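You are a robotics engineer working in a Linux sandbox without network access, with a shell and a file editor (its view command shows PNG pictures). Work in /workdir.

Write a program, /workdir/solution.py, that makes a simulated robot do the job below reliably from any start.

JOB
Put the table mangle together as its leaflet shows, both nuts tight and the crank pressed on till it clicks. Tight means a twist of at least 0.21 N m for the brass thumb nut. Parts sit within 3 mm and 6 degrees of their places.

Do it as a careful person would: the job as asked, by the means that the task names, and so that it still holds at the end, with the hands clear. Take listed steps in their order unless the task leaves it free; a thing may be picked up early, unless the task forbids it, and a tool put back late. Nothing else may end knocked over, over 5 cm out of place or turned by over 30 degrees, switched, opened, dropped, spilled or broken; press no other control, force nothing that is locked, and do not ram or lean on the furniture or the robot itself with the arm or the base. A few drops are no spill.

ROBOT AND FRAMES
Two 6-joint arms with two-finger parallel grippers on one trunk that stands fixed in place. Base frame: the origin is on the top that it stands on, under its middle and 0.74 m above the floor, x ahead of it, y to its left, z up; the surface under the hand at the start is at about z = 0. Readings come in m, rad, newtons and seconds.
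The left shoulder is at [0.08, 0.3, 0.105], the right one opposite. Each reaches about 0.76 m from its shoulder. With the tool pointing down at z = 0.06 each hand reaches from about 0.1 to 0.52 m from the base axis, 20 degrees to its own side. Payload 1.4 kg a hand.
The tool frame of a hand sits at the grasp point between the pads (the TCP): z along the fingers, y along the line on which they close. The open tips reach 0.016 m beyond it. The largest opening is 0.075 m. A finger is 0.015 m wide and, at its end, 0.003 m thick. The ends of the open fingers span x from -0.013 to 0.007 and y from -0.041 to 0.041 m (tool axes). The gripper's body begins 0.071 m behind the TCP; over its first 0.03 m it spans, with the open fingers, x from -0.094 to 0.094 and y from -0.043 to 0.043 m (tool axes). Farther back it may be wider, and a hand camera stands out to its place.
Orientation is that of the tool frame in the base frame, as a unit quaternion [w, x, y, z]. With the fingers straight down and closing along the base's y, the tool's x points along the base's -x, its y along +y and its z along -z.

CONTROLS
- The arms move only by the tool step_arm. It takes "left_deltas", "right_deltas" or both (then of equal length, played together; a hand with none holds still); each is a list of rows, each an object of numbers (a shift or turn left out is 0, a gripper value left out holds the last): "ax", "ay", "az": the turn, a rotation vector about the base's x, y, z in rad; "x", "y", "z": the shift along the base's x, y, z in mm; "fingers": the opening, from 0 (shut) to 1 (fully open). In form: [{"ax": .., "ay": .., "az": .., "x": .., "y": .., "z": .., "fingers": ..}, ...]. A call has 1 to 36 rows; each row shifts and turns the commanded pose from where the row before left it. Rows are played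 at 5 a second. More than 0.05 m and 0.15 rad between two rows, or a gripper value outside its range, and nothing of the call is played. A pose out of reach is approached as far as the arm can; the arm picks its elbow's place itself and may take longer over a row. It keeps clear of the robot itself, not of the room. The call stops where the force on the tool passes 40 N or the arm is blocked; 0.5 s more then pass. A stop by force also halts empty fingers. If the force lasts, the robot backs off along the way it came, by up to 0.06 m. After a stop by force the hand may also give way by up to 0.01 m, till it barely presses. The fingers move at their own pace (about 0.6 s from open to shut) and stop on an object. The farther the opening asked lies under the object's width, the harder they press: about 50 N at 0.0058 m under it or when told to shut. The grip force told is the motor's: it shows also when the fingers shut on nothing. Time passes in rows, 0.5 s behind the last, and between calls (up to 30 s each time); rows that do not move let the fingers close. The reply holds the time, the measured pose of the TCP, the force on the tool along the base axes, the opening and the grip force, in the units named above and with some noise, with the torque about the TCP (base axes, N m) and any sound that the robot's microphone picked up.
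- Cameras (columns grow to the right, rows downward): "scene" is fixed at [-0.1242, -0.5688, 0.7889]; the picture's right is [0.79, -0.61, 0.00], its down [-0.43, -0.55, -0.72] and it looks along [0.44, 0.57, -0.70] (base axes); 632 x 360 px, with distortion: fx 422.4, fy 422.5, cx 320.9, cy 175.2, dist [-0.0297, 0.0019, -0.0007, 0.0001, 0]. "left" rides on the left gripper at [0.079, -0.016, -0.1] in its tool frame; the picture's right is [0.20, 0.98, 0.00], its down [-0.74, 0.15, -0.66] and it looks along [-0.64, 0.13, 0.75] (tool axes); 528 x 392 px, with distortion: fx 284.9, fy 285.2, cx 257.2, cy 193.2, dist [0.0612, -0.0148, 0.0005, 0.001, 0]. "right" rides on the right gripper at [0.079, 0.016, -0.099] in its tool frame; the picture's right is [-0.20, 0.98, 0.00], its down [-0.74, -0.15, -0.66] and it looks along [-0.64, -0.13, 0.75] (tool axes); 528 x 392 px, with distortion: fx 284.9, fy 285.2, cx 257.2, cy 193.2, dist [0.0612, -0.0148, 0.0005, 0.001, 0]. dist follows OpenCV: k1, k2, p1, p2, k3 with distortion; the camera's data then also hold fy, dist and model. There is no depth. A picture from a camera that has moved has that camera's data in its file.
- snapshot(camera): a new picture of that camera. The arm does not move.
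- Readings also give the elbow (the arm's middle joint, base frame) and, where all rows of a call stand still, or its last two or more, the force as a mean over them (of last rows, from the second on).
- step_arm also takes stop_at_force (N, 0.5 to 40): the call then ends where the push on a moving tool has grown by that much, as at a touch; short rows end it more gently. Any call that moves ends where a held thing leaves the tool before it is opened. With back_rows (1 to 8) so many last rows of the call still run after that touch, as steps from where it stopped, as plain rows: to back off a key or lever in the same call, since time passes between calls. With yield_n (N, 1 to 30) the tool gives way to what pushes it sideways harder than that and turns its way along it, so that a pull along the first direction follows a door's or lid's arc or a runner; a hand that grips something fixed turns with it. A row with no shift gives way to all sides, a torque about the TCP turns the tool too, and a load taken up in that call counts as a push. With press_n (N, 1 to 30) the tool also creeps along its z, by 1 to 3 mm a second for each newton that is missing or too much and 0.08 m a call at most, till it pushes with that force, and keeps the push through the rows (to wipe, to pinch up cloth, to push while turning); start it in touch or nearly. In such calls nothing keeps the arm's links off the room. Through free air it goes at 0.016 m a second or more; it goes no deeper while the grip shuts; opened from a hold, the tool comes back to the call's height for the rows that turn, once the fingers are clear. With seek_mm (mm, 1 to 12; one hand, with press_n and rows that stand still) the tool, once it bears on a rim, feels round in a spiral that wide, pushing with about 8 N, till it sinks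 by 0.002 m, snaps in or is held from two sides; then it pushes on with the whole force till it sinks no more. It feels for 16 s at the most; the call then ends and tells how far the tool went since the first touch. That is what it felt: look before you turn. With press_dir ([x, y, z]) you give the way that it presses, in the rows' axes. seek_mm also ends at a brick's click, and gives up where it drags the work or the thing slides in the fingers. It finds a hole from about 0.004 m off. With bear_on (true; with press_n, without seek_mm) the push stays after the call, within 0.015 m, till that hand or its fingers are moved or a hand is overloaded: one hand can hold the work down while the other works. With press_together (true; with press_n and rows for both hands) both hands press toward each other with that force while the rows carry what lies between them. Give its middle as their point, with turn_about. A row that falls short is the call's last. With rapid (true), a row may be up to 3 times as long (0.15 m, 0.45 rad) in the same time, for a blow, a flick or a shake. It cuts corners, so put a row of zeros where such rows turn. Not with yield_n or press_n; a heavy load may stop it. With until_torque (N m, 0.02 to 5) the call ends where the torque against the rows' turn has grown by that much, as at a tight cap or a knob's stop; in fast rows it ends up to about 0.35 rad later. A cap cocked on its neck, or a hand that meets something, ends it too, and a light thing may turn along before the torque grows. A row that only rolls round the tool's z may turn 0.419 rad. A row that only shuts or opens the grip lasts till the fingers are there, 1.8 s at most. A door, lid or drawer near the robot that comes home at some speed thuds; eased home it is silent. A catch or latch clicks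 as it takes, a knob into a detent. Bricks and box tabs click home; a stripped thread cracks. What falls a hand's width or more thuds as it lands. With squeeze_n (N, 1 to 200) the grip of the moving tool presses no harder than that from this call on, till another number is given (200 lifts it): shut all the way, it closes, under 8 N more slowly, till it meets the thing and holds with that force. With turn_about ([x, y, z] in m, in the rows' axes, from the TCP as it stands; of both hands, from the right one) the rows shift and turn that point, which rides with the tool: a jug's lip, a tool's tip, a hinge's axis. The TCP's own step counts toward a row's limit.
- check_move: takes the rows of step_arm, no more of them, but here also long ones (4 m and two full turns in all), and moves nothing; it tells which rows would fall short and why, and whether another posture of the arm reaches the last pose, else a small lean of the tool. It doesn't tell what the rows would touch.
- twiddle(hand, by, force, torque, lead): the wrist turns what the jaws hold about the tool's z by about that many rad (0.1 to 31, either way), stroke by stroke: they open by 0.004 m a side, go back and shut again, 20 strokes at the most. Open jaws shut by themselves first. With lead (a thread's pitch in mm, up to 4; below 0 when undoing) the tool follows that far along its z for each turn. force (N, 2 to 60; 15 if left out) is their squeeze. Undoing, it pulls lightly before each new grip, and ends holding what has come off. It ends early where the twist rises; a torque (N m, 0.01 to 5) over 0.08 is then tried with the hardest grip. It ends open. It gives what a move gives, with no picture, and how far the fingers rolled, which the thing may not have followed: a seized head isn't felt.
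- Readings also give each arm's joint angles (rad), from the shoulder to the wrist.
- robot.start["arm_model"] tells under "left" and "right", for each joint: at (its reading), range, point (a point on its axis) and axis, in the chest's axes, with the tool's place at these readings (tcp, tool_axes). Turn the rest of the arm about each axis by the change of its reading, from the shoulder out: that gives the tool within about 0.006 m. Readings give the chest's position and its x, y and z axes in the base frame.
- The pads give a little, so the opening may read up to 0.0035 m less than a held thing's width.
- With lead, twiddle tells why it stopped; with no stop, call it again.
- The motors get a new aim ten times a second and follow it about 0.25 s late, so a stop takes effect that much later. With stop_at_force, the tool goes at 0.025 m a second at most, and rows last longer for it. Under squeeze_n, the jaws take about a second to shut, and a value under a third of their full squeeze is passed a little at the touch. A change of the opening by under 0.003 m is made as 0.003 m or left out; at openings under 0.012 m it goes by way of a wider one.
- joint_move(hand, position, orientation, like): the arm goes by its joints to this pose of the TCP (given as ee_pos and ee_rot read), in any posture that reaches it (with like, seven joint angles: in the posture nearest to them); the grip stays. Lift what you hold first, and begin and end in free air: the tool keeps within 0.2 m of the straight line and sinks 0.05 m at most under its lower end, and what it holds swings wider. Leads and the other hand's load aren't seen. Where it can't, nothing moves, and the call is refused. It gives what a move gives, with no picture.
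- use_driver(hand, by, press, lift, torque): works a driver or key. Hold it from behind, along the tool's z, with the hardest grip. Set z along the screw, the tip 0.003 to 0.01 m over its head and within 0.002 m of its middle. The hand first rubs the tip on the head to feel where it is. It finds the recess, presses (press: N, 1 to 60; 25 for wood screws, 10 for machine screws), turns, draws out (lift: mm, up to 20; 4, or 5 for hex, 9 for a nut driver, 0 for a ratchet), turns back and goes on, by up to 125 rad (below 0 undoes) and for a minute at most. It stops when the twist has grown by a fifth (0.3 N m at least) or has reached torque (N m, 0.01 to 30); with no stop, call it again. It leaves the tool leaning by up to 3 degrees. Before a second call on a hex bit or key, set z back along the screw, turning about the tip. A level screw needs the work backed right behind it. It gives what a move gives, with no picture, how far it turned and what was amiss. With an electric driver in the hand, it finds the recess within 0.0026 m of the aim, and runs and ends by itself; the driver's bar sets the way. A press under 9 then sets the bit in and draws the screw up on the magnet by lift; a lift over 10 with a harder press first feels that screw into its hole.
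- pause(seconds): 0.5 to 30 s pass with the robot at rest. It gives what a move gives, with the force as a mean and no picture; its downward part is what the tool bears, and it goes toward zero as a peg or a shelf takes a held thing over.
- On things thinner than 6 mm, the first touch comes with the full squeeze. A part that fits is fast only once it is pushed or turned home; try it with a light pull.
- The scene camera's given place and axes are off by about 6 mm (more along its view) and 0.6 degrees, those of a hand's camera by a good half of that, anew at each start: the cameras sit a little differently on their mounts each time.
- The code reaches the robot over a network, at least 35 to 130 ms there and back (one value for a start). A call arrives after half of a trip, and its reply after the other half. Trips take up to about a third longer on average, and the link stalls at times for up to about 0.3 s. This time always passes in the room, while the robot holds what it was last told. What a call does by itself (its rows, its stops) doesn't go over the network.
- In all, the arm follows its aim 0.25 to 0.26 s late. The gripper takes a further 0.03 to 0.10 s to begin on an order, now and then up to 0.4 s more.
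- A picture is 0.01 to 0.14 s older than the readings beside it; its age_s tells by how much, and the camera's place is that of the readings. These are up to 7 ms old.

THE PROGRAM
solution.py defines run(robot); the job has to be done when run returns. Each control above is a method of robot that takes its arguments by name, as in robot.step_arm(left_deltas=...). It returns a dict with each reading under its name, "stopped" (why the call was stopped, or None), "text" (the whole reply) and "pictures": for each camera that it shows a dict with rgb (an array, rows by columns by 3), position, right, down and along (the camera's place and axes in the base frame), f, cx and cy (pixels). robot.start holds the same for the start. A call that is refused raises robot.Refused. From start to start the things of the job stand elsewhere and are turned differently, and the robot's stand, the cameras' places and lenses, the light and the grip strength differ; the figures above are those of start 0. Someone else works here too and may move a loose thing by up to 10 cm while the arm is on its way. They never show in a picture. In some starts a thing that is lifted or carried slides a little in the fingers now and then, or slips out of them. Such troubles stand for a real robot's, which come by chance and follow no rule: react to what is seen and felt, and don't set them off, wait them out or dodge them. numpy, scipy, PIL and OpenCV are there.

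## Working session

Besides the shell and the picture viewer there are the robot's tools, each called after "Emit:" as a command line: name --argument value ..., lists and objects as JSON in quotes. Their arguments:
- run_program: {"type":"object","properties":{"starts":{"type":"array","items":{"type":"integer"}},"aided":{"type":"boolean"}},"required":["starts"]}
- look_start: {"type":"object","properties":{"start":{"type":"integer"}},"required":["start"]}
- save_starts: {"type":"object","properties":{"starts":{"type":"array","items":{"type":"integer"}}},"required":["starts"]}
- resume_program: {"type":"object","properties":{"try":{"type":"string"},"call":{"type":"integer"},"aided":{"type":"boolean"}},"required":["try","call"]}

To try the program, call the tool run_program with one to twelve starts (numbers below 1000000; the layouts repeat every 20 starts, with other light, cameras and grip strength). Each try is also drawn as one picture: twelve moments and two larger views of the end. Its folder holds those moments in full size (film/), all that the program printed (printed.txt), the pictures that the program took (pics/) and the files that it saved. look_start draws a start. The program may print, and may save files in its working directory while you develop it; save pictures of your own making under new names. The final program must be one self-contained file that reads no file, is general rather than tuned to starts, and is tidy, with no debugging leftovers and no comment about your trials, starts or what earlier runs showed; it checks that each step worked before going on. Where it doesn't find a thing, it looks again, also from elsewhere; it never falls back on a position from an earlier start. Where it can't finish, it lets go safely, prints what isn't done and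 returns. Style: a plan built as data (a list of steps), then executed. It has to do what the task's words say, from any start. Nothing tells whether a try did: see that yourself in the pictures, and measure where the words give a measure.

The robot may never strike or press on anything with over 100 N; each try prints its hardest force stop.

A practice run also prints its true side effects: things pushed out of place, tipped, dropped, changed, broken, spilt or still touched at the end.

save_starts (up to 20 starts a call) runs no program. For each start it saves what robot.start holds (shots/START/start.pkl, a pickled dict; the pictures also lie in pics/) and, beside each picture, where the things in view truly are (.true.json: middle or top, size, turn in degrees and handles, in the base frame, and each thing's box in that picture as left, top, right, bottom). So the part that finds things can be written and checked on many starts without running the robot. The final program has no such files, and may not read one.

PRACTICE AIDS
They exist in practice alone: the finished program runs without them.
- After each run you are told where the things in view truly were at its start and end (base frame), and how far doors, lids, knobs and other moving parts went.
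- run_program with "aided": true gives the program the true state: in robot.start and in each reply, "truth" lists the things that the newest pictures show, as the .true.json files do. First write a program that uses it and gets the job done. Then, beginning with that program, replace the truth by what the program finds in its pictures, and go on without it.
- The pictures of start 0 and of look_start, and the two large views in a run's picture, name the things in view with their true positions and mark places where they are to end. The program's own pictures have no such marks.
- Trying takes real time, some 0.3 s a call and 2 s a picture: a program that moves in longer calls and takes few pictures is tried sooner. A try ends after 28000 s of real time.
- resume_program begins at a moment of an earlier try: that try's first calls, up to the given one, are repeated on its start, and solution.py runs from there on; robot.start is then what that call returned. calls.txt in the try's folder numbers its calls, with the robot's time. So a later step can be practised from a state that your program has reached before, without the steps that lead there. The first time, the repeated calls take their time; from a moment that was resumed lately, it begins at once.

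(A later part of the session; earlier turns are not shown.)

```bash
cd /workdir && cat src/75_finding.py
```

```text
# ----------------------------------------------------------------------------
# Finding parts
# ----------------------------------------------------------------------------

UNKNOWN = 0.3
LEVELS = (PILLAR_TOP + 10, SHELF_TOP + 8, BASE_TOP, 6.0)
CRADLE_X, CRADLE_Z = 38.0, 32.0
Sighting = namedtuple("Sighting", "worth kind pose")


def leaflet_zone(frame):
    """The space behind and to the left of the frame where the leaflet leans on its stand."""
    outline = ((85, 0), (175, 300), (400, 0), (400, 300))
    return Hull([(frame[0, 3] + x, frame[1, 3] + y, z) for x, z in outline for y in (200, 750)], "")


def within_reach(points):
    spans = [np.linalg.norm(points[..., :2] - arm_base(hand)[:2, 3], axis=-1) for hand in SIDE]
    nearest = np.minimum(*spans)
    return (nearest > 55) & (nearest < 620) & (points[..., 0] > 15) & (points[..., 0] < 620)


@lru_cache(maxsize=None)
def probes(kind, rest):
    """Points on a lying part that show its colour, and points in the air just round it."""
    solid, pose, generator = kind.solid, kind.rests[rest], np.random.default_rng(0)
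    coloured = [piece.distance(solid.surface) for piece in solid.pieces if piece.colour not in ("steel", "hole", "handle")]
    inside = generator.choice(solid.surface[np.min(coloured, 0) < 0.1], 90)
    gap = np.clip(0.12 * kind.size, 5, 14)
    cloud = generator.uniform(solid.corners.min(0) - 2 * gap, solid.corners.max(0) + 2 * gap, (20000, 3))
    halo = cloud[(np.abs(solid.distance(cloud) - gap) < 0.3 * gap) & (apply(pose, cloud)[:, 2] > 0)]
    return apply(pose, inside), apply(pose, generator.choice(halo, 130))


def match_colour(shot, camera, evidence, kind, rest, seeds):
    """The pose near some seeds in which a lying part best fills a patch of colour; also how full and how clearly."""
    generator, (inside, halo) = np.random.default_rng(0), probes(kind, rest)
    x, y, z = np.vstack([inside, halo]).T
    scatter = np.array([0.12 * kind.size, 0.12 * kind.size, 0, 0.3])
    places = np.c_[generator.choice(seeds, 600), generator.uniform(-math.pi, math.pi, 600)]
    places += scatter * generator.normal(size=places.shape)
    for _ in range(6):
        cos, sin = np.cos(places[:, 3:]), np.sin(places[:, 3:])
        points = places[:, None, :3] + np.stack([cos * x - sin * y, sin * x + cos * y, 0 * cos + z], -1)
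        values = sample(evidence, shot.project(apply(inverse(camera), points)))
        full = values[:, :len(inside)].mean(1)
        contrast = full - values[:, len(inside):].mean(1)
        order = np.argsort(-contrast - 0.3 * full)[:12]
        best, scatter = places[order], 0.6 * scatter
        places = np.vstack([best, np.repeat(best, 15, 0) + scatter * generator.normal(size=(180, 4))])
    return shift(*best[0, :3]) @ turn(Z, best[0, 3]) @ kind.rests[rest], full[order[0]], contrast[order[0]]


class Finder(Station):
    """Looks the table over for parts whose places are not known."""

    def __init__(self, robot, kinds):
        super().__init__(robot, kinds)
        self.ground = Ground(Shot(robot.start["pictures"]["scene"], on_hand=False))
        self.rest = Body("roller rest", REST, np.eye(4))
        self.mirages = []

    def evidence(self, shot, colour, known):
        """How much each pixel speaks for a new thing of a colour, given the colours of the known things in view."""
        masked = (known != "") & ~np.isin(known, list({"green", "wood"} - {colour}))
        masked = cv2.dilate(cv2.resize(masked.astype(np.uint8), shot.size, interpolation=cv2.INTER_NEAREST), np.ones((7, 7)))
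        return np.where((masked > 0) | (shot.margin < 3), np.float32(UNKNOWN), shot.mask(colour))

    def floor_under(self, kind, eye, ray):
        """The height of what a part that shows along a ray would lie on."""
        for level in LEVELS if kind.size < 100 else ():
            point = eye + ray * (level + kind.size / 3 - eye[2]) / ray[2]
            below = np.array([*point[:2], level - 1])
            if level < eye[2] and any(thing.solid.distance(apply(inverse(thing.placed()), below)) < 0 for thing in self.things):
                return level
        if kind in ROLLERS and self.rest not in self.things:
            return CRADLE_Z - 22
        return 0.0 if kind is FRAMES else 2.0

    def guesses(self, shot, camera, evidence, kind, near):
        """Poses in which a kind of part would explain a patch of its colour, each with a bonus."""
        solid = cv2.morphologyEx((evidence > 0.5).astype(np.uint8), cv2.MORPH_OPEN, np.ones((3, 3)))
        count, labels = cv2.connectedComponents(cv2.dilate(solid, np.ones((3, 3))))
        eye, extents = camera[:3, 3], np.sort(np.ptp(kind.solid.corners, axis=0))
        for label in range(1, count):
            pixels = np.argwhere((labels == label) & (solid > 0))[:, ::-1]
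            rays = shot.rays(pixels[::len(pixels) // 200 + 1]) @ camera[:3, :3].T
            rays = rays[rays[:, 2] < -0.3]
            if not len(rays):
                continue
            floor = self.floor_under(kind, eye, rays.mean(0))
            seeds = eye + rays * (floor + min(extents[0] / 2, 22) - eye[2]) / rays[:, 2:]
            seeds[:, 2] = floor
            seeds = seeds[near(seeds)]
            distance = np.linalg.norm(seeds.mean(0) - eye) if len(seeds) else np.inf
            share = len(pixels) * (distance / shot.focal[0]) ** 2 / (extents[1] * extents[2])
            if distance > (520 if kind.size < 100 else 800) or not 0.08 < share < 8:
                continue
            matches = [match_colour(shot, camera, evidence, kind, rest, seeds) for rest in range(len(kind.rests))]
            for rest, (pose, full, contrast) in enumerate(matches):
                self.matched(kind, rest, pose, full, contrast)
                if full > 0.5 and contrast > max(0.15, 0.7 * max(match[2] for match in matches)):
                    yield pose, 0.5 * contrast + 0.06 * (rest == 0)

    def cradles(self):
        """The poses that a roller can have on the rest."""
        rubber = [part.placed() for part in self.things if part.solid is RUBBER_ROLLER]
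        if self.rest in self.things:
            return [self.rest.placed() @ shift(side * CRADLE_X, y, CRADLE_Z) for side in BOTH for y in (-14, 0, 14)]
        return [pose @ shift(2 * side * CRADLE_X, y) for pose in rubber for side in BOTH for y in (-14, 0, 14)]

    def clashes(self, kind, pose):
        """Would a part in this pose lie within a known thing, or where there has turned out to be none?"""
        points, middle = apply(pose, kind.load), apply(pose, kind.middle)
        depths = [thing.solid.distance(apply(inverse(thing.placed()), points)) for thing in self.things if thing is not self.rest]
        return (any((depth < 0).mean() > 0.2 for depth in depths) or self.zones[0].distance(middle) < -20
                or any(other is kind and np.linalg.norm(middle - point) < 10 for other, point in self.mirages))

    def try_pose(self, shot, camera, kind, pose, others):
        """Fit a lying part to the edges near a guess; returns the share of its edges found and the better pose."""
        middle = shift(*apply(pose, kind.middle))
        tilt = 2.5 if kind is FRAMES else 0.7
        sigma = sigmas((2 + kind.size / 50, 2 + kind.size / 50, 2.5 * tilt + 0.7), (tilt, tilt, 2 + 200 / kind.size))

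        def moved(values):
            return middle @ motion(values) @ inverse(middle) @ pose

        fit = fit_edges(shot, lambda v: [(kind.solid, inverse(camera) @ moved(v))], np.diag(sigma ** 2), others)
        level = fit.values * (1, 1, kind is not FRAMES, 0, 0, 1)
        return fit.support * min(1.0, fit.count / (25 + kind.size / 3)), moved(level)

    def sightings(self, arm, shot, kinds, near=within_reach, expected=()):
        """The new parts of some kinds that a picture shows, best first; one that looks alike may win instead."""
        camera, others = arm.camera.placed(), self.in_sight(arm)
        grid = np.stack(np.meshgrid(np.arange(2, shot.size[0], 4), np.arange(2, shot.size[1], 4)), -1)
        known = cast_all(others, shot.rays(grid.reshape(-1, 2)))[1].reshape(grid.shape[:2])
        found = []
        for kind in dict.fromkeys([*kinds, *(other for other in METALS if set(kinds) & set(METALS))]):
            guesses = list(self.guesses(shot, camera, self.evidence(shot, kind.colour, known), kind, near))
            guesses += [(pose, 0.2) for pose in self.cradles() if kind in ROLLERS and near(pose[:3, 3])]
            guesses += [(pose, 0.25) for pose in expected if kind in kinds]
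            for pose, bonus in guesses:
                middle = shift(*apply(pose, kind.middle))
                twin = middle @ turn(Z, math.pi) @ inverse(middle) @ pose
                for guess in (pose, twin) if apart(kind.nearest(twin, pose), pose)[1] > 0.3 else (pose,):
                    if not self.clashes(kind, guess):
                        support, better = self.try_pose(shot, camera, kind, guess, others)
                        self.tried(kind, better, support, bonus)
                        if support > FRAME_FIT:
                            found.append(Sighting(support + bonus, kind, better))
        chosen = []
        for sighting in sorted(found, key=lambda sighting: -sighting.worth):
            points = apply(sighting.pose, sighting.kind.load)
            if all(other.kind.solid.distance(apply(inverse(other.pose), points)).min() > -1.5 for other in chosen):
                chosen.append(sighting)
        return [sighting for sighting in chosen if sighting.kind in kinds]

    def adopt(self, arm, shot, part, pose):
        """Take a sighting for a part, if measuring it bears that out."""
        sigma = sigmas((15, 15, 0.05), (0.02, 0.02, 4)) if part is self.frame else sigmas((3, 3, 2.2), (0.4, 0.4, 3))
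        self.suppose(part, None, pose, sigma)
        if self.measure(arm, shot, part):
            self.things.append(part)
            self.belief.widen(part, 0.04 * part.straying())
        rollers = [thing.placed() for thing in self.things if thing.solid in (WOOD_ROLLER, RUBBER_ROLLER)]
        if len(rollers) == 2 and self.rest not in self.things:
            self.rest.local = shift(*(rollers[0] + rollers[1])[:2, 3] / 2) @ turn(Z, heading(rollers[0]))
            self.things.append(self.rest)

    def scan(self, weights, reach):
        """Take a camera to where it sees the most of the weighted cells, and lower their weights; returns its arm."""
        generator, cells = np.random.default_rng(int(weights.sum())), Ground.cells.reshape(-1, 3) + 10 * Z
        points = generator.choice(cells, 300, p=weights.ravel() / weights.sum())
        spans = cdist(points, points)
        heavy = (spans < 0.35 * reach).sum(1).argmax()
        arm = self.nearer_arm(points[heavy])
        targets = [points[heavy], *generator.choice(points[spans[heavy] < 0.4 * reach], 4)]
        joints = np.vstack([viewpoints(arm, target, (0.6 * reach, 0.8 * reach)) for target in targets])

        def quality(rays):
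            distance = np.linalg.norm(rays, axis=-1)
            return np.clip((rays[..., 2] / distance - 0.4) / 0.3, 0, 1) / (1 + (distance / reach) ** 6)

        def worth(_, eyes, shown):
            return 12 * (shown * quality(eyes[:, None] - points)).mean(1)

        self.park(self.other(arm))
        self.take_view(arm, generator.permutation(joints)[:1500], points, worth, self.things)
        camera = arm.camera.placed()
        seen = apply(inverse(camera), cells)
        shown = unhidden(arm.name, seen) & unblocked(self.in_sight(arm), seen)
        spared = np.where(np.linalg.norm(cells - points[heavy], axis=1) < 0.25 * reach, 0.7, 1.0)
        weights *= (spared * (1 - 0.85 * shown * quality(camera[:3, 3] - cells))).reshape(weights.shape)
        return arm

    def nearer_arm(self, point):
        return self.arms["left" if point[1] > 0 else "right"]

    def search(self, parts, weights, views, reach=420.0):
        """Look from one place after another till the parts are found; tells whether all of them were."""
        weights = weights * within_reach(Ground.cells) * (self.zones[0].distance(Ground.cells) > 0)
        for _ in range(views):
            arm = self.scan(weights, reach)
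            shot = self.snapshot(arm)
            if self.frame in self.things:
                self.measure(arm, shot, self.frame)
            for first in ([RUBBER_ROLLERS], [WOOD_ROLLERS], [kind for kind in KINDS if kind not in ROLLERS]):
                missing = [part for part in parts if part not in self.things and part.kind in first]
                for sighting in self.sightings(arm, shot, [part.kind for part in missing]) if missing else ():
                    for part in [part for part in missing if part.kind is sighting.kind and part not in self.things][:1]:
                        self.adopt(arm, shot, part, sighting.pose)
            if all(part in self.things for part in parts):
                return True
        return False

    def fold_arms(self):
        """Raise the hands up and back from wherever they are, and find how the cameras sit."""
        for arm in self.arms.values():
            if arm.placed()[2, 3] < STUD_TOP + 60:
                lifts = arm.joints + np.array([(0, -0.2, -0.1, 0, 0, 0), (0, -0.45, -0.1, -0.1, 0, 0)])
                self.play(arm, joint_path(arm, arm.joints, [*lifts, PARKED[arm.name]]))
            self.calibrate_camera(arm)

    def find_frame(self):
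        """Look for the frame from high above the near part of the table."""
        self.zones = [box((500, 900), (-900, 900), (0, 400), ""), box((220, 900), (-900, 900), (60, STUD_TOP + 20), "")]
        if not self.search([self.frame], nearness((420, 80), 160), 10, reach=600):
            raise Trouble("the frame is not to be seen")
        if math.cos(heading(self.frame.local)) < 0:
            self.suppose(self.frame, None, self.frame.local @ turn(Z, math.pi), sigmas((10, 10, 0.05), (0.02, 0.02, 2)))
        self.zones = [leaflet_zone(self.frame.local)]

    def survey(self):
        self.search(self.parts, np.where(self.ground.bare, 0.1, 1.0), 12)

    def locate(self, part):
        """Make sure from close by where and how a loose part lies, and search for it if it is gone."""
        for _ in range(4):
            if part not in self.things:
                weights = nearness(part.middle, 80) * part.local[:3, 3].any() + np.where(self.ground.bare, 0.002, 0.01)
                if not self.search([part], weights, 14):
                    break
            arm, middle = self.nearer_arm(part.middle), part.middle
            self.park(self.other(arm))
            if not self.view(arm, part):
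                return
            shot = self.snapshot(arm)
            self.measure(arm, shot, self.frame)
            self.things.remove(part)
            found = self.sightings(arm, shot, [part.kind], lambda points: np.linalg.norm(points - middle, axis=-1) < 150,
                                   [part.placed()])
            if found:
                self.adopt(arm, shot, part, found[0].pose)
            if part not in self.things:
                self.mirages = self.mirages[-3:] + [(part.kind, middle)]
            elif np.linalg.norm(part.middle - middle) < 20:
                return
        raise Trouble(f"the {part.name} is not to be found")
```

```bash
cd /workdir && cat src/80_handling.py
```

```text
# ----------------------------------------------------------------------------
# Handling parts
# ----------------------------------------------------------------------------

SLIDING = sigmas((1.5, 0.1, 1.5), (0.2, 2.5, 0.2))
Errand = namedtuple("Errand", "part seat hand index")
PECKS = [(0, 0), (0, 0), (1, 0), (-1, 0), (0, 1), (0, -1), (1, 1), (-1, -1), (1, -1), (-1, 1)]


def seated_doubt(seat):
    return sigmas(0.7 + 2.8 * np.abs(seat.out), (2, 2 + 6 * abs(seat.out[1]), 2))


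def sits(part, seat):
    """Is a part as near to its seat as the eye can tell? It cannot be too deep, and a crank may swing."""
    home = part.kind.nearest(seat.pose, part.local)
    off = apply(part.local, part.kind.middle) - apply(home, part.kind.middle)
    if part.kind is CRANKS:
        return (part.local - home)[:3, 3] @ seat.out < 9 and part.local[1, 1] > math.cos(12 * DEG)
    return off @ seat.out < 3.2 and np.linalg.norm(np.cross(off, seat.out)) < 3.2 and apart(part.local, home)[1] < 6.5 * DEG


class Fitter(Finder):
    """Picks parts up, passes them on and puts them into their seats."""

    errand = None

    def pick(self, part, hold):
        arm, grasp, kind = hold.arm, hold.grasp, part.kind
        self.park(self.other(arm))
        self.travel(arm, hold.joints[-1], grasp.width + OPENING)

        def tool(height):
            return shift(z=height) @ kind.nearest(part.placed(), hold.pose) @ grasp.tool

        arm.escape = arm.placed()
        for height in (22, 3, 0):
            seen = self.look(arm, part)
            distance, angle = apart(tool(0), hold.pose @ grasp.tool)
            if (not seen and height > 0) or distance > 10 or angle > 15 * DEG:
                raise Trouble(f"the {part.name} is not where it was")
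            self.straight(arm, tool(height))
        self.settle(arm, tool(0), 0.7)
        part.local = kind.nearest(part.placed(), hold.pose)
        self.grip(arm, part, grasp)
        self.shift_weight(arm, kind.weight)
        self.straight(arm, shift(z=LIFT) @ arm.placed(), 5)
        arm.escape = None
        self.check_load(arm)

    def grip(self, arm, part, grasp):
        """Shut the fingers on a part, which turns and moves into the middle between the pads."""
        self.set_fingers(arm, 0, squeeze_n=part.kind.squeeze)
        if not -4.5 < arm.gap - grasp.width < 2.5:
            self.set_fingers(arm, max(arm.gap + 6, grasp.width + OPENING))
            raise Trouble(f"the fingers did not close on the {part.name} as they should")
        off = as_motion(relative(arm, part) @ grasp.tool) * (1, 0, 1, 0, 1, 0)
        self.suppose(part, arm, motion(off) @ inverse(grasp.tool), sigmas((1.5, 0.25, 1.5), (0.6, 3, 0.6)))
        arm.load, arm.grasp = part, grasp

    def shift_weight(self, arm, weight):
        """Take a load's weight on or off, without moving the tool."""
        point, change = apply(arm.load.local, arm.load.kind.middle), weight - arm.weight
        arm.bear(weight, point)
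        if abs(change) > 1:
            leads = np.outer(np.linspace(-0.75, 0, 4), arm.lead(arm.joints, change * Z, point))
            self.play(arm, [arm.joints] * 4, free=False, leads=leads)

    def check_load(self, arm):
        if arm.gap < arm.grasp.width - 5:
            raise Dropped(f"the {arm.load.name} has slipped out")
        self.belief.widen(arm.load, arm.load.wobble(SLIDING))
        self.look(arm, arm.load)

    def release(self, arm, parent, pose, sigma, opening=7):
        self.shift_weight(arm, 0)
        part, arm.load = arm.load, None
        self.set_fingers(arm, arm.gap + opening)
        self.suppose(part, parent, pose, sigma)

    def seating(self, hold, seat, distance):
        """The tool's pose that has the held part at a distance from its seat, leaning no more than it must."""
        arm, frame = hold.arm, self.frame.placed()
        chosen, most, onward = seat.attitudes[hold.attitude]
        grip = inverse(frame @ chosen) @ hold.pose
        grip = arm.load.kind.nearest(np.eye(4), grip) @ inverse(arm.load.local)
        ahead = frame @ shift(*distance * seat.out)
        for pose, cost, _ in seat.attitudes:
            if cost < most and not len(onward):
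                joints = arm.solve(ahead @ pose @ grip)
                if arm.room(joints) > 0.025 and self.space(arm).clearance(joints, arm.gap) > 1.5:
                    return ahead @ pose @ grip
        return ahead @ chosen @ grip

    def work_in(self, arm, tool, out):
        """Push the tool toward a pose, circling once if it sticks; tells how far it is still short of it."""
        u, v = across(out)
        self.straight(arm, tool, 2, free=False)
        self.note('work', arm, tool)
        if (arm.placed() - tool)[:3, 3] @ out > 3:
            angles = np.linspace(0, 4 * math.pi, 17)[1:]
            steps = [3.5 * math.sin(angle / 4) * (math.cos(angle) * u + math.sin(angle) * v) for angle in angles]
            self.play(arm, arm.solve(np.array([shift(*step) @ tool for step in steps])), free=False)
            self.note('work', arm, tool)
        return (arm.placed() - tool)[:3, 3] @ out

    def enter(self, hold, seat):
        """Bring the held part into its seat; returns the arms that have it in sight."""
        arm, part, out = hold.arm, hold.arm.load, self.frame.placed()[:3, :3] @ seat.out
        self.travel(arm, arm.solve(self.seating(hold, seat, seat.hover)))
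        arm.escape = arm.placed()
        self.check_load(arm)
        high = min(seat.entry + 12, seat.hover)
        self.straight(arm, self.seating(hold, seat, high))
        self.look(arm, part)
        coming = [arm.solve(self.seating(hold, seat, distance)) for distance in spread(seat.release, seat.hover, 35)]
        watchers = [arm, self.other(arm)] if self.view(self.other(arm), part, coming=coming) else [arm]
        for aside in PECKS:
            for distance in (high, seat.entry + 5):
                self.straight(arm, self.seating(hold, seat, distance))
                for watcher in watchers:
                    self.look(watcher, part)
            offset = shift(*seat.play * np.dot(aside, across(out)))
            above = offset @ self.seating(hold, seat, seat.entry + 3)
            self.straight(arm, above)
            self.settle(arm, above, 0.7, 3, out)
            self.note('above', arm, above)
            for distance in spread(seat.entry - 6, min(seat.release, seat.entry - 6), 12):
                short = self.work_in(arm, offset @ self.seating(hold, seat, distance), out)
                if short > 3:
                    break
            if distance + short < seat.enough + 1:
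                return watchers
            self.belief.widen(part, part.wobble(SLIDING))
        raise Trouble(f"the {part.name} does not go in")

    def let_down(self, arm, seat):
        """Lower a crank that is on its shaft by the handle, which turns between the pads, till it hangs."""
        frame, start = self.frame.placed(), arm.placed()
        angle = as_motion(inverse(seat.pose) @ relative(self.frame, arm.load))[4]
        arc = np.array([apply(frame @ seat.pose @ turn(Y, step), HANDLE) for step in spread(angle, 0, 4 * DEG)])
        tools = np.array([shift(*step) @ start for step in arc - arc[0] + 2 * frame[:3, 1]])
        self.set_fingers(arm, 0, squeeze_n=6)
        self.play(arm, arm.solve(tools), free=False)
        self.note('down', arm, tools[-1])

    def insert(self, hold, seat):
        """Put the held part into its seat and let go; tells whether it was then seen."""
        arm, part = hold.arm, hold.arm.load
        self.clicks = 0
        watchers = self.enter(hold, seat)
        for watcher in watchers:
            self.look(watcher, part)
        self.save_rel('in', part)
        if len(seat.attitudes[hold.attitude].onward):
            self.let_down(arm, seat)
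            away = arm.placed() @ shift(z=-45)
        else:
            away = self.seating(hold, seat, max(seat.hover, seat.release + 30))
            away = away if arm.room(arm.solve(away)) > 0.02 else self.seating(hold, seat, seat.hover)
        self.release(arm, self.frame, part.kind.nearest(seat.pose, relative(self.frame, part)), seated_doubt(seat))
        part.seat = seat
        self.straight(arm, away)
        arm.escape = None
        return any([self.look(watcher, part) for watcher in watchers])

    def confirm(self, part, seen):
        """Make sure by eye that a part sits in its seat; one that does not counts as loose again."""
        seat, taken, amiss = part.seat, {hand: [] for hand in SIDE}, []
        nearer = self.nearer_arm(apply(self.frame.placed(), seat.pose[:3, 3]) - 0.5 * self.frame.local[:3, 3])
        for arm in (None, nearer, self.other(nearer), nearer, self.other(nearer)):
            if arm is not None:
                self.suppose(part, self.frame, part.kind.nearest(seat.pose, part.local), seated_doubt(seat))
                self.park(self.other(arm))
                seen = self.inspect(arm, part, taken[arm.name])
                taken[arm.name].append(arm.joints)
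            self.save_rel('seat %s' % seen, part)
            if seen and sits(part, seat):
                self.suppose(part, self.frame, part.kind.nearest(seat.pose, part.local), sigmas(0.7, 1))
                return
            if seen:
                amiss.append(part.placed())
            if len(amiss) == 3:
                break
        part.seat = None
        self.suppose(part, None, amiss[-1] if amiss else part.placed(), sigmas(2, 3))
        if not amiss:
            self.things.remove(part)
        raise Trouble(f"the {part.name} does not sit in its place")

    def put_down(self, arm, hold):
        part = arm.load

        def tool(height):
            return shift(z=height) @ hold.pose @ inverse(part.local)

        self.travel(arm, arm.solve(tool(LIFT)))
        arm.escape = arm.placed()
        self.check_load(arm)
        self.straight(arm, tool(6))
        self.settle(arm, tool(4), 0.8)
        self.straight(arm, tool(-2), 2, free=False)
        self.release(arm, None, hold.pose, sigmas((1.5, 1.5, 0.4), (0.2, 0.2, 2)), 12)
        self.straight(arm, shift(z=LIFT) @ arm.placed())
        arm.escape = None
        self.look(arm, part)

    def holder(self, part):
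        """The number of the arm that holds a part and that of the grasp most like the present one, or None."""
        for hand, arm in enumerate(self.arms.values()):
            if arm.load is part:
                gaps = np.array([apart(tool, inverse(part.local)) for tool in part.kind.tools])
                return hand, int((gaps @ (1, 40)).argmin())
        return None

    def plan_moves(self, part, seat):
        """The first pair of holds on a part's cheapest way to its seat, and whether that pair gets it there."""
        kind, count, held = part.kind, len(part.kind.grasps), self.holder(part)
        spaces = [self.space(arm, (part,), parked=True) for arm in self.arms.values()]
        picks = [{} if held else lifting_holds(space, kind, part.placed()) for space in spaces]
        if held:
            picks[held[0]][held[1]] = Hold(0.0, part.parent, None, None, None)
        places = [seating_holds(space, kind, self.frame.placed(), seat) for space in spaces]
        first, last = (np.concatenate([hold_costs(kind, found) for found in ends]) + part.setbacks.ravel()
                       for ends in (picks, places))
        cost, grasps, stops = cheapest_chain(first, [], last)
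        if cost > (UNFIT - 1 if kind in ROLLERS else 1.7):
            poses, between = self.resting_places(part, spaces[0])
            checked = {}
            while True:
                cost, grasps, stops = cheapest_chain(first, between, last)
                open_ends = {(stop, grasp // count) for k, stop in enumerate(stops) for grasp in grasps[k:k + 2]} - set(checked)
                if not open_ends:
                    break
                for stop, hand in open_ends:
                    row = between[stop, hand * count:(hand + 1) * count]
                    checked[stop, hand] = lifting_holds(spaces[hand], kind, poses[stop], np.flatnonzero(row < UNFIT))
                    row[:] = np.maximum(row, hold_costs(kind, checked[stop, hand]))
        if cost >= UNFIT:
            raise Trouble(f"no way to bring the {part.name} to its place")
        hand, index = divmod(grasps[0], count)
        self.planned(cost, grasps, stops, count, stops and poses, picks[hand][index], places[grasps[-1] // count][grasps[-1] % count])
        self.errand = Errand(part, seat, hand, index)
        return picks[hand][index], (checked[stops[0], hand] if stops else places[hand])[index], not stops

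    def resting_places(self, part, space):
        """Poses in which a part can be put down to be taken anew, and the rough cost of each grasp there."""
        kind, spots, level = part.kind, self.free_spots(), bottom(part.kind, part.placed())
        if part.parent is None and level < 8:
            spots = np.vstack([spots, (*part.middle[:2], level)])
        upright = part.parent is None and kind.rests[0][2, :3] @ part.placed()[2, :3] > 0.9
        poses, costs = [], []
        for rest in kind.rests[:1 if upright else 3]:
            turned = np.array([shift(*spot) @ turn(Z, angle) for spot in spots for angle in kind.headings(rest, 22.5)])
            points = apply(turned @ rest, kind.load)
            free = space.tree.query(points + 22 * Z, distance_upper_bound=30)[0].min(1) > 18
            if kind.size > 50:
                free &= (self.ground.flat_at(points) | (turned[:, 2, 3:] > 1)).all(1)
            poses += list(turned[free] @ rest)
            detours = np.linalg.norm(turned[free, :3, 3] - part.middle, axis=1, keepdims=True) / 3000
            costs.append(detours + np.hstack([rough_costs(arm, kind, rest, turned[free]) for arm in self.arms.values()]))
        return poses, np.vstack(costs)

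    def free_spots(self):
        """Points on the bare table, the roller rest and the frame's base where a small thing can stand."""
        return np.vstack([self.ground.spots(), apply(self.rest.placed(), [(0, y, 6) for y in (-60, 0, 60)]),
                          apply(self.frame.placed(), [(0, 0, BASE_TOP)])])

    def bring(self, part, seat):
        """Get a part into a hand that can put it into its seat; returns the hold there."""
        if self.holder(part) is None:
            self.locate(part)
        for _ in range(5):
            pick, place, final = self.plan_moves(part, seat)
            if pick.arm.load is None:
                self.pick(part, pick)
            if final:
                return place
            self.put_down(pick.arm, place)
            self.errand = None
        raise Trouble("too many moves")

    def fit(self, kind, seat):
        """Put a part of a kind into a seat."""
        def fitness(part):
            span = np.linalg.norm(part.middle - apply(self.frame.placed(), seat.pose[:3, 3]))
            return part.seat is not seat, self.holder(part) is None, part not in self.things, span

        part = min((part for part in self.parts if part.kind is kind and part.seat in (None, seat)), key=fitness)
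        self.confirm(part, part.seat is None and self.insert(self.bring(part, seat), seat))
        self.errand = None

    def recover(self, dropped):
        """After a trouble: take stock of what the hands hold, and back them out into free air."""
        for arm in self.arms.values():
            part = arm.load
            if part is not None and (dropped or arm.gap < arm.grasp.width - 5):
                arm.load = None
                arm.bear(0.0, np.zeros(3))
                self.lose(part)
                self.set_fingers(arm, arm.grasp.width + 6)
            if arm.escape is not None:
                escape, arm.escape = arm.escape, None
                if arm.load is None and arm.gap > 3:
                    self.set_fingers(arm, arm.gap + 5)
                self.straight(arm, escape, free=False)
        if self.errand is not None:
            part, _, hand, index = self.errand
            gaps = np.array([apart(tool, part.kind.tools[index]) for tool in part.kind.tools])
            part.setbacks[hand] += 0.35 * np.exp(-gaps @ (0.1, 5))

    def lose(self, part):
        """A part has fallen: into its seat if it was right over it, else to somewhere below."""
        pose, seat = relative(self.frame, part), self.errand.seat
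        if np.linalg.norm(np.cross((pose - seat.pose)[:3, 3], seat.out)) < 8:
            self.suppose(part, self.frame, part.kind.nearest(seat.pose, pose), seated_doubt(seat))
            part.seat = seat
        else:
            self.suppose(part, None, part.placed(), sigmas(20, 20))
            self.things.remove(part)

    def set_aside(self, arm):
        """Put down what a hand holds, wherever there is room."""
        part, (hand, index) = arm.load, self.holder(arm.load)
        space = self.space(arm)
        poses, costs = self.resting_places(part, space)
        for stop in np.argsort(costs[:, hand * len(part.kind.grasps) + index])[:20]:
            for hold in lifting_holds(space, part.kind, poses[stop], [index]).values():
                return self.put_down(arm, hold)
        raise Trouble(f"no room to put the {part.name} down")

    def withdraw(self):
        """Empty the hands and take them away from the work."""
        for arm in self.arms.values():
            if arm.load is not None:
                self.set_aside(arm)
        for arm in self.arms.values():
            with suppress(Blocked):
                self.park(arm)
        for arm in self.arms.values():
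            self.park(arm)
```

```bash
cd /workdir && cat src/85_fastening.py src/90_plan.py dev/harness.py dev/main.py dev/mk.sh dev/lib.py dev/lg.sh dev/sf.py dev/fake.py dev/sub.py
```

```text
# ----------------------------------------------------------------------------
# Screwing nuts down and pressing the crank on
# ----------------------------------------------------------------------------

NUT_PINCH = 14.0
FINGERTIP = np.array([4.0, 0, 13.5])
NUT_GAP, LIGHT_SQUEEZE, FIRM_SQUEEZE = 40.0, 12.0, 30.0
TIGHT_TWIST = 0.25
BACKING, HARDEST_PUSH = 12.0, 36.0
BEARING_STEP = 5 * DEG
Stroke = namedtuple("Stroke", "worth arm tool start sweep")


class Assembler(Fitter):
    def best_stroke(self, nut, seat):
        """The longest clockwise sweep round a stud that a hand can make at all the nut's heights."""
        bearings = np.arange(0, -2 * math.pi, -BEARING_STEP)
        turns = np.array([turn(Z, bearing) for bearing in bearings])
        axes = [self.frame.placed() @ seat.pose @ shift(z=height) for height in (TIGHT_Z - THREAD_Z, 5)]
        strokes = []
        for arm in self.arms.values():
            space = self.space(arm, (nut,), parked=True)
            for tilt in np.arange(-70, 71, 10) * DEG:
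                tool = shift(z=NUT_PINCH) @ turn(Y, math.pi + tilt) @ shift(z=-PAD)
                joints = np.array([arm.solve(axis @ turns @ tool) for axis in axes])
                good = (arm.room(joints).min(0) > 0.08) & (np.abs(joints[..., 4]).max(0) < 1.15)
                if good.any():
                    good[good] = space.clearance(joints[:, good].reshape(-1, 6), 40).reshape(2, -1).min(0) > 2.5
                for first in np.flatnonzero(good & ~np.roll(good, 1)):
                    sweep = (np.roll(good, -first).argmin() - 1) * BEARING_STEP
                    spare = max(0.0, sweep - 2.6) / 2
                    strokes.append(Stroke(min(sweep, 2.6) - 0.3 * abs(tilt), arm, tool, bearings[first] - spare, sweep - 2 * spare))
        if not strokes:
            raise Trouble("the nut is out of reach")
        return max(strokes, key=lambda stroke: stroke.worth)

    def on_nut(self, nut, seat, stroke, bearing, lift=0.0):
        height = relative(self.frame, nut)[2, 3] + lift
        return self.frame.placed() @ shift(*seat.pose[:2, 3], height) @ turn(Z, bearing) @ stroke.tool

    def twist(self, arm, nut):
        """The torque against a clockwise turn of the nut, in N m."""
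        lever = (arm.placed() - nut.placed())[:3, 3] / 1000
        return arm.torque[2] + np.cross(lever, arm.force)[2]

    def sweep(self, nut, seat, stroke, start, end, lift, **options):
        tools = [self.on_nut(nut, seat, stroke, bearing, lift) for bearing in spread(start, end, 0.12)[1:]]
        self.play(stroke.arm, stroke.arm.solve(np.array(tools)), **options)

    def tighten(self, seat):
        """Run a nut down its stud stroke by stroke, and turn it firmly till it stands the twist."""
        nut = next(part for part in self.parts if part.seat is seat)
        stroke = self.best_stroke(nut, seat)
        arm, end = stroke.arm, stroke.start - stroke.sweep
        self.park(self.other(arm))
        self.travel(arm, arm.solve(self.on_nut(nut, seat, stroke, stroke.start, 30)), NUT_GAP)
        arm.escape = arm.placed()
        self.look(arm, nut)
        self.straight(arm, self.on_nut(nut, seat, stroke, stroke.start), 4)
        free, squeeze, tight = [0.1], LIGHT_SQUEEZE, False
        for count in range(int(14 * math.pi / stroke.sweep) + 14):
            self.belief.widen(nut, nut.wobble(sigmas((0, 0, 0.4), 0)))
            self.look(arm, nut)
            self.settle(arm, self.on_nut(nut, seat, stroke, stroke.start), 0.8, 3)
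            height = relative(self.frame, nut)[2, 3]
            if height < TIGHT_Z + 0.7 or count * stroke.sweep > 13 * math.pi:
                squeeze = min(max(FIRM_SQUEEZE, squeeze + 2), 45)
            self.set_fingers(arm, 0, squeeze_n=squeeze)
            if abs(arm.gap - 27.2) > 2.5:
                raise Trouble("the fingers did not close on the nut as they should")
            marks, twists = np.linspace(stroke.start, end, 3 if squeeze == LIGHT_SQUEEZE else 9), []
            for last, bearing in zip(marks, marks[1:]):
                self.sweep(nut, seat, stroke, last, bearing, -1.5, free=False)
                twists.append(self.twist(arm, nut))
                tight = squeeze > LIGHT_SQUEEZE and twists[-1] > np.median(free) + TIGHT_TWIST
                if tight:
                    break
            self.note('k%d z %.1f sq %d twist %s' % (count, height, squeeze, np.round(twists, 2)), arm, arm.placed())
            free += twists * (squeeze == LIGHT_SQUEEZE)
            self.set_fingers(arm, NUT_GAP)
            if tight:
                break
            self.sweep(nut, seat, stroke, bearing, stroke.start, 0)
        self.look(arm, nut)
        self.straight(arm, self.on_nut(nut, seat, stroke, bearing, 14))
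        self.sweep(nut, seat, stroke, bearing, stroke.start, 14)
        self.straight(arm, arm.escape)
        arm.escape = None
        if not tight or relative(self.frame, nut)[2, 3] > TIGHT_Z + 2.5:
            raise Trouble("the nut is not down and tight")

    def best_poke(self, arm, point, way):
        """The tool's pose for pushing at a point along a way with the shut fingertips."""
        level = shift(*point)
        level[:3, :3] = np.array([*across(way), way]).T
        tools = np.array([level @ turn(Z, bearing) @ turn(X, lean) @ turn(Z, roll) @ shift(*-FINGERTIP)
                          for bearing in np.arange(0, 360, 20) * DEG for lean in np.arange(5, 56, 10) * DEG
                          for roll in np.arange(0, 360, 20) * DEG])
        joints = np.array([arm.solve(shift(*-back * way) @ tools) for back in (8, 30, -12)])
        rows = np.flatnonzero(arm.room(joints).min(0) > 0.12)
        leads = np.array([arm.lead(joints[0, row], 30 * way, FINGERTIP) for row in rows]).reshape(-1, 6)
        costs = np.linalg.norm(leads, axis=1) + (arm.room(joints[0, rows] + leads) < 0.05)
        rows, costs = rows[np.argsort(costs)[:80]], np.sort(costs)[:80]
        clear = self.space(arm, parked=True).clearance(joints[:2, rows].reshape(-1, 6), 0).reshape(2, -1).min(0) > 2.5
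        if not clear.any():
            raise Blocked("no way to push there")
        return tools[rows[clear][0]]

    def touch(self, arm, body, point, way):
        """Set the shut fingertips against a point of a body; returns the tool's pose there."""
        tool = self.best_poke(arm, apply(body.placed(), point), way)
        self.travel(arm, arm.solve(shift(*-30 * way) @ tool), 0)
        arm.escape = arm.placed()
        for back in (14, 6):
            self.look(arm, body)
            tool = shift(*apply(body.placed(), point) - apply(tool, FINGERTIP)) @ tool
            self.settle(arm, shift(*-back * way) @ tool, loose=way)
        self.straight(arm, tool, 2, free=False)
        return tool

    def push(self, arm, tool, way, start, end):
        """Change the force of fingertips that rest on something, in N."""
        joints = arm.solve(tool)
        leads = np.array([arm.lead(joints, force * way, FINGERTIP) for force in np.linspace(start, end, 5)[1:]])
        self.play(arm, [joints] * len(leads), free=False, leads=leads)

    def press_crank(self, seat):
        """Press the crank on till it clicks, while the other hand holds the frame against the push."""
        crank, way = next(part for part in self.parts if part.seat is seat), self.frame.placed()[:3, 1]
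        left, right, backing = self.arms["left"], self.arms["right"], None
        if self.clicks:
            return
        self.park(right)
        with suppress(Blocked):
            backing = self.touch(left, self.frame, (-20, 135.6, 90), -way)
        if backing is None:
            self.park(left)
        tool = aim = self.touch(right, crank, -24 * Y, way)
        if backing is not None:
            self.push(left, backing, -way, 0, BACKING)
            self.note('back', left, backing)
        for force in spread(0, HARDEST_PUSH, 4)[1:]:
            self.push(right, aim, way, force - 4, force)
            self.note('push %d' % force, right, tool)
            off = apply(right.placed() - tool, FINGERTIP)
            if self.clicks or off @ way > 14:
                break
            aim = shift(*-0.7 * (off - (off @ way) * way)) @ aim
        self.push(right, tool, way, force, 0)
        if backing is not None:
            self.push(left, backing, -way, BACKING, 0)
        self.recover(False)
        self.belief.widen(self.frame, self.frame.straying())
        self.belief.widen(crank, crank.wobble(seated_doubt(seat)))
        self.look(right, crank)
        self.save_rel('pressed', crank)
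        if not self.clicks:
            raise Trouble("the crank has not clicked")


# ----------------------------------------------------------------------------
# The plan
# ----------------------------------------------------------------------------

ATTEMPTS = 7
RIGHT, LEFT, FRONT, REAR = -1, 1, -1, 1
Step = namedtuple("Step", "title action arguments", defaults=((),))


def fitting(title, kind, seat):
    return Step("fit the " + title, Assembler.fit, (kind, seat))


def build_plan():
    """The steps in the leaflet's order."""
    nuts, crank = {"right": nut_seat(RIGHT), "left": nut_seat(LEFT)}, crank_seat()
    return [
        Step("fold the arms back", Assembler.fold_arms),
        Step("find the frame", Assembler.find_frame),
        Step("take the measure of the arms", Assembler.calibrate_arms),
        Step("find the parts", Assembler.survey),
        fitting("right bearing", BEARINGS, bearing_seat(RIGHT)),
        fitting("left bearing", BEARINGS, bearing_seat(LEFT)),
        fitting("wooden roller", WOOD_ROLLERS, roller_seat(WOOD_Z)),
        fitting("rubber roller", RUBBER_ROLLERS, roller_seat(RUBBER_Z)),
        fitting("right pressure block", BLOCKS, block_seat(RIGHT)),
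        fitting("left pressure block", BLOCKS, block_seat(LEFT)),
        fitting("right spring", SPRINGS, spring_seat(RIGHT)),
        fitting("left spring", SPRINGS, spring_seat(LEFT)),
        fitting("top beam", BEAMS, beam_seat()),
        *[fitting(side + " nut", NUTS, seat) for side, seat in nuts.items()],
        *[Step(f"tighten the {side} nut", Assembler.tighten, (seat,)) for side, seat in nuts.items()],
        fitting("front feed board", BOARDS, board_seat(FRONT)),
        fitting("rear feed board", BOARDS, board_seat(REAR)),
        fitting("crank", CRANKS, crank),
        Step("press the crank on", Assembler.press_crank, (crank,)),
    ]


def carry_out(assembler, step):
    """Try a step till it has worked; tells whether it did."""
    dropped = None
    for _ in range(ATTEMPTS):
        try:
            if dropped is not None:
                assembler.recover(dropped)
            step.action(assembler, *step.arguments)
            return True
        except (Trouble, ValueError, np.linalg.LinAlgError) as trouble:
            print(f"{step.title}: {trouble}")
            dropped = isinstance(trouble, Dropped)
    with suppress(Trouble):
        assembler.recover(dropped)
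    return False


def run(robot):
    plan = build_plan()
    assembler = Assembler(robot, [step.arguments[0] for step in plan if step.action is Assembler.fit])
    while plan and carry_out(assembler, plan[0]):
        plan.pop(0)
    carry_out(assembler, Step("take the hands away", Assembler.withdraw))
    print("Not done: " + "; ".join(step.title for step in plan) if plan else "The mangle is put together.")

# ---- development harness ----
import pickle,os,time,json,glob,traceback,types
np.set_printoptions(precision=2,suppress=True,linewidth=170)
LOG=open('log.txt','w')
def log(*a): print(*a,file=LOG,flush=True)
exec(open('/workdir/dev/truth.py').read())
class Counted:
    def __init__(s,robot,n=0): s.robot,s.n,s.start,s.Refused,s.clock,s.last=robot,n,robot.start,robot.Refused,0,None
    def __getattr__(s,name):
        def f(**kw):
            r=getattr(s.robot,name)(**kw);s.n+=1;s.clock=r.get('clock',s.clock);s.last=r
            extra=[l for l in r['text'].split('\n') if not l.startswith(('left_','right_','clock','chest','taken','left joints','right joints'))]
            if extra and name!='check_move': log('   #%d t%.0f'%(s.n,s.clock),'SAYS',extra)
            return r
        return f
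def short(T): v=as_motion(T);return '%s %s'%(np.round(v[:3],1),np.round(v[3:]/DEG,1))
class Dev:
    def note(s,tag,arm,tool):
        a=arm.placed();log('  #%d t%.0f'%(s.robot.n,s.robot.clock),tag,arm.name,'off',np.round(a[:3,3]-tool[:3,3],1),np.round(Rotation.from_matrix(a[:3,:3]@tool[:3,:3].T).as_rotvec()/DEG,1),'F',arm.force,'gap %.1f W %.2f'%(arm.gap,arm.weight))
    def save_rel(s,tag,part): log('  REL',tag,part.name,short(relative(s.frame,part)))
    def play(s,arm,path,*a,**k):
        super().play(arm,path,*a,**k);q=np.atleast_2d(path)[-1];T=link_poses(arm.parent.local,q)[-1]
        log('      play #%d'%s.robot.n,arm.name[0],len(np.atleast_2d(path)),'off',np.round(arm.placed()[:3,3]-T[:3,3],1),'dq',(arm.joints-q)/DEG,'push',arm.push.astype(int),'c',arm.bias/DEG,'w',arm.band/DEG,'F',arm.force,'W %.2f'%arm.weight)
        with open('stiff.txt','a') as f: print(arm.name,*solve_joints(arm_base(arm.name),arm.aim),*arm.motors(s.robot.last),*arm.force,*arm.torque,file=f)
    def snapshot(s,arm):
        shot=super().snapshot(arm);shot.n=s.robot.n;shot.pic=s.robot.last['pictures'][arm.name];return shot
    def noted(s,arm,shot,body,before,fit):
        if fit.count:
            log('    #%d'%shot.n,arm.name[0],body.name,'sup %.2f n %d'%(fit.support,fit.count),'fit',short(motion(fit.values)),'d %.0f'%np.linalg.norm(before[:3,3]))
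            os.makedirs('fits',exist_ok=True)
            sid=lambda so:([k for k,v in globals().items() if v is so]+[float(2*so.pieces[0].corners[0,1]+1.6) if isinstance(so.pieces[0],Hull) else 0])[0]
            pickle.dump(dict(solid=sid(body.solid),before=before,pose=before@motion(fit.values),others=[(sid(so),T) for so,T in s.in_sight(arm,body)],sup=fit.support,camera=arm.camera.placed(),hand=arm.name),open('fits/%d_%s.pkl'%(shot.n,body.name.split()[-1]),'wb'))
            if not os.path.exists('fits/%d.pic'%shot.n): pickle.dump(shot.pic,open('fits/%d.pic'%shot.n,'wb'))
    def report(s):
        for t in s.things: log('   thing',t.name,short(relative(s.frame,t)) if getattr(t,'seat',None) else short(t.placed()))
        for a in s.arms.values(): log('   arm',a.name,a.error[:6]/DEG,short(inverse(arm_base(a.name))@a.parent.local),'mount',short(inverse(camera_mount(a.name))@a.camera.local))
    def save(s,tag):
        names={id(v):k for k,v in globals().items() if isinstance(v,(Solid,Kind,type)) and (not isinstance(v,type) or v.__module__==Arm.__module__ or v in(Attitude,Grasp,Hold,Errand))};names.update({id(st.arguments[-1]):k for k,st in enumerate(PLAN) if st.arguments})
        class P(pickle.Pickler):
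            def persistent_id(p,o): return 'robot' if o is s.robot else names.get(id(o))
        with open('ck_%s.pkl'%tag,'wb') as f: P(f).dump((s.robot.n,s.__dict__))
        log('CHECKPOINT',tag,'call',s.robot.n,'t %.0f'%s.robot.clock)
    def restore(s,path):
        class U(pickle.Unpickler):
            def persistent_load(u,k): return s.robot if k=='robot' else PLAN[k].arguments[-1] if isinstance(k,int) else globals()[k]
        n,d=U(open(path,'rb')).load();s.__dict__.update(d);s.robot.n=n
    def from_truth(s,start):
        F,parts=layout(start);s.zones=[leaflet_zone(F)];s.suppose(s.frame,None,F,sigmas((1,1,.05),(.02,.02,.7)));s.things=[s.frame]
        for k,T in parts:
            p=[p for p in s.parts if p.kind is k and p not in s.things][0];s.suppose(p,None,T,sigmas((2,2,1),(.3,.3,2)));s.things.append(p)
        a,b=[t.local for t in s.things[1:] if t.kind.axis[1]];R=a.copy();R[:3,3]=(a[:3,3]+b[:3,3])/2*(1,1,0);s.rest.local=R;s.things.append(s.rest)
    def strayed(s,body,fit): log('    STRAYED',body.name,'%.2f'%fit.support,short(motion(fit.values)))
    def matched(s,kind,rest,pose,full,contrast):
        if full>.4: log('       match',kind.name,rest,short(pose),'full %.2f contrast %.2f'%(full,contrast))
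    def tried(s,kind,pose,support,bonus): log('       tried',kind.name,short(pose),'sup %.2f bonus %.2f'%(support,bonus))
    def sightings(s,arm,shot,kinds,*a):
        if hasattr(shot,'n'):
            os.makedirs('scans',exist_ok=True)
            pickle.dump(dict(pic=shot.pic,hand=arm.name,camera=arm.camera.placed(),link={h:a.link for h,a in s.arms.items()},arms={h:(a.error,a.parent.local,a.camera.local,a.gap) for h,a in s.arms.items()},things=[(t.name,t.placed()) for t in s.things]),open('scans/%d_%d.pkl'%(shot.n,len(glob.glob('scans/%d_*'%shot.n))),'wb'))
        t=time.process_time();r=super().sightings(arm,shot,kinds,*a)
        log('   SIGHT #%d'%getattr(shot,'n',0),arm.name,'%.1fs'%(time.process_time()-t),[(x.kind.name,'%.2f'%x.worth,tuple(int(v) for v in x.pose[:3,3])) for x in r]);return r
    def against_truth(s,start):
        F,parts=layout(start);G=min((s.frame.placed(),s.frame.placed()@turn(Z,math.pi)),key=lambda T:apart(T,F)[1]);out=['frame %.0f/%.1f'%(apart(G,F)[0],apart(G,F)[1]/DEG)]
        for p in s.parts:
            if p not in s.things: out.append('MISSING '+p.name);continue
            if p.seat: continue
            P=F@inverse(G)@p.placed();e=[apart(P,p.kind.nearest(T,P)) for k,T in parts if k is p.kind]
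            d,a=min(e) if e else (0,0);log('   TRUTH',p.name,'%.1f %.1f'%(d,a/DEG),short(P))
            if d>6 or a>8*DEG: out.append('%s %.0f/%.0f'%(p.name,d,a/DEG))
        return out
PLAN=build_plan();PARTS=[st.arguments[0] for st in PLAN if st.action is Assembler.fit]
def start_number(): return int(os.getcwd().split('start')[-1].split('_')[0])
def _planned(s,cost,grasps,stops,count,poses,pick,place):
    tilt=lambda h:'held' if h.pose is None else '%.0f/%.2f'%(np.degrees(np.arccos(-(h.pose@h.grasp.tool)[2,2])),h.arm.room(h.joints).min())
    s.last_plan='%.1f %s %s w%.0f pick %s seat %s'%(cost,''.join('LR'[g//count] for g in grasps),[tuple(int(v) for v in poses[k][:3,3]) for k in stops],place.grasp.width,tilt(pick),tilt(place));s.last_place=place;log('  PLAN',s.last_plan)
Dev.planned=_planned
class J(Dev,Assembler): pass
def run(robot):
    j=J(Counted(robot),PARTS) if not RESUME else J.__new__(J);first=0
    if RESUME: j.robot=Counted(robot);j.restore(RESUME[0]);first=RESUME[1];PATCH(j)
    import builtins
    def say(*a): log('TROUBLE #%d'%j.robot.n,*a,'\n',traceback.format_exc(limit=-3));builtins.print('#%d'%j.robot.n,*a)
    globals()['print']=lambda *a,**k:builtins.print(*a,**k) if k else say(*a)
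    try:
        for k,step in enumerate(PLAN[:LAST]):
            if k<first: continue
            log('STEP',k,step.title,'#%d t%.0f'%(j.robot.n,j.robot.clock))
            if not carry_out(j,step): builtins.print('FAILED',step.title);break
            j.save(str(k+1))
            if k==3: r=j.against_truth(start_number());log(r);builtins.print(*r,sep='; ')
        else: builtins.print('DONE')
        carry_out(j,Step('withdraw',Assembler.withdraw))
    except Exception: log(traceback.format_exc());builtins.print('CRASH',traceback.format_exc(limit=-1))
    j.report()
RESUME=None;LAST=99
def PATCH(j): pass
#!/bin/bash
# mk.sh 'python overrides' : build solution.py from the modules + harness + dev/main.py
cd /workdir; (cat src/[0-9]*.py dev/harness.py dev/main.py; echo "$1") > solution.py; python3 -m py_compile solution.py
import sys,pickle,time,json,glob
for _f in sorted(glob.glob('/workdir/src/[0-9]*.py')): exec(compile(open(_f).read(),_f,'exec'))
np.set_printoptions(precision=2,suppress=True,linewidth=170)
def canvas(shot,sc=1,gamma=.75): return cv2.resize((255*np.clip(shot.rgb[::-1,::-1,::-1]/255,0,1)**gamma).astype(np.uint8),None,fx=sc,fy=sc,interpolation=cv2.INTER_CUBIC)
def draw(shot,items,sc=2,crop=None,gamma=.75):
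    im=canvas(shot,sc,gamma)
    for e in items:
        if not len(e.points): continue
        pl,pk=edge_profiles(shot,e,5);t,w=pick_peaks(pl,pk,np.zeros(len(pl)),1.5)
        for u,tt,ww in zip(shot.size-1-e.pixels,t,w):
            c=(255,0,255) if ww>.3 and abs(tt)<.8 else ((0,255,255) if ww>.3 else (255,255,0))
            q=np.round((u+.5)*sc-.5).astype(int);im[max(q[1],0):q[1]+1+(sc>1.6),max(q[0],0):q[0]+1+(sc>1.6)]=c
    if crop is not None: im=im[int(crop[1]*sc):int(crop[3]*sc),int(crop[0]*sc):int(crop[2]*sc)]
    return im
def tile(ims,cols,out='/workdir/v/a.png'):
    ims=list(ims);h=max(i.shape[0] for i in ims); w=max(i.shape[1] for i in ims)
    ims=[cv2.copyMakeBorder(i,0,h-i.shape[0],0,w-i.shape[1],0) for i in ims]
    while len(ims)%cols: ims.append(np.zeros_like(ims[0]))
    cv2.imwrite(out,np.vstack([np.hstack(ims[i:i+cols]) for i in range(0,len(ims),cols)]))
def cov(*s): return np.diag(np.square(s))
def scatter(x,y,col,label='',size=400):
    im=np.full((size,size,3),255,np.uint8);x=np.asarray(x,float);y=np.asarray(y,float);f=lambda v,a:(v-a.min())/(np.ptp(a)+1e-9)*(size-40)+25
    for t in np.linspace(0,1,7):
        u,v=x.min()+t*np.ptp(x),y.min()+t*np.ptp(y);cv2.putText(im,'%.3g'%u,(int(f(u,x))-10,size-4),0,.35,0);cv2.putText(im,'%.3g'%v,(0,size-int(f(v,y))),0,.35,0)
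    for u,v,c in zip(x,y,col): cv2.circle(im,(int(f(u,x)),size-int(f(v,y))),2,tuple(map(int,c)),-1)
    cv2.putText(im,label,(40,12),0,.45,0);return im
#!/bin/bash
# lg.sh run_start [tail lines] : the log without plays
grep -v -e "^      play" -e "^   thing" -e '^  File' -e '^    [~^]' -e '^Traceback' /workdir/runs/$1/log.txt | tail -${2:-40} | cut -c1-${3:-150}
# sf.py run cols scale half n_name ... : show fits, cropped round the body
exec(open('/workdir/dev/lib.py').read())
def sol(k): return globals()[k] if isinstance(k,str) else fingers_solid(round(k,1))
def load(run,key):
    d=pickle.load(open(f'{run}/fits/{key}.pkl','rb'));shot=Shot(pickle.load(open(f'{run}/fits/{key.split("_")[0]}.pic','rb')))
    return d,shot,sol(d['solid']),[(sol(k),T) for k,T in d['others']]
if __name__=='__main__':
  run=glob.glob('/workdir/runs/'+sys.argv[1]+'*')[0];cols,sc,half=int(sys.argv[2]),float(sys.argv[3]),int(sys.argv[4]);ims=[]
  for key in sys.argv[5:]:
    plain=key.endswith('-');key=key.rstrip('-')
    key=key if '_' in key else [f.split('/')[-1][:-4] for f in sorted(glob.glob(f'{run}/fits/{key}_*.pkl'),key=lambda f:'frame' in f)][0]
    d,shot,so,others=load(run,key);e=visible_edges(shot,so,d['pose'],others,3000)
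    c=np.clip(shot.size-shot.project(apply(d['pose'],so.corners.mean(0))),half,shot.size-half) if half else None
    im=draw(shot,[] if plain else [e],sc,None if c is None else (*(c-half),*(c+half)))
    cv2.putText(im,'%s %.2f'%(key,d['sup']),(3,14),0,.5,(255,255,255));ims.append(im)
  tile(ims,cols)
exec(open('/workdir/dev/lib.py').read());import os;os.chdir('/tmp');exec(open('/workdir/dev/harness.py').read());os.chdir('/workdir')
class FakeRobot:
    Refused=RuntimeError;n=0;clock=0
    def __init__(s,start): s.start=pickle.load(open(f'/workdir/shots/{start%20}/start.pkl','rb'))
class Off(Dev,Assembler):
    def travel(s,arm,joints,*a,**k): arm.link=joints-arm.offsets
def offline(start):
    j=Off(FakeRobot(start),PARTS);j.from_truth(start)
    for a in j.arms.values(): a.link=PARKED[a.name].copy()
    return j
def sub(f,a,b,n=1):
    f='/workdir/'+f;s=open(f).read();assert a in s,(f,a);open(f,'w').write(s.replace(a,b,n))
def between(f,a,b,new):
    f='/workdir/'+f;s=open(f).read();i=s.index(a);j=s.index(b,i+1) if b else len(s);open(f,'w').write(s[:i]+new+s[j:])
```

```bash
cd /workdir && dev/mk.sh 'LAST=4'
```

```text
(no output)
```

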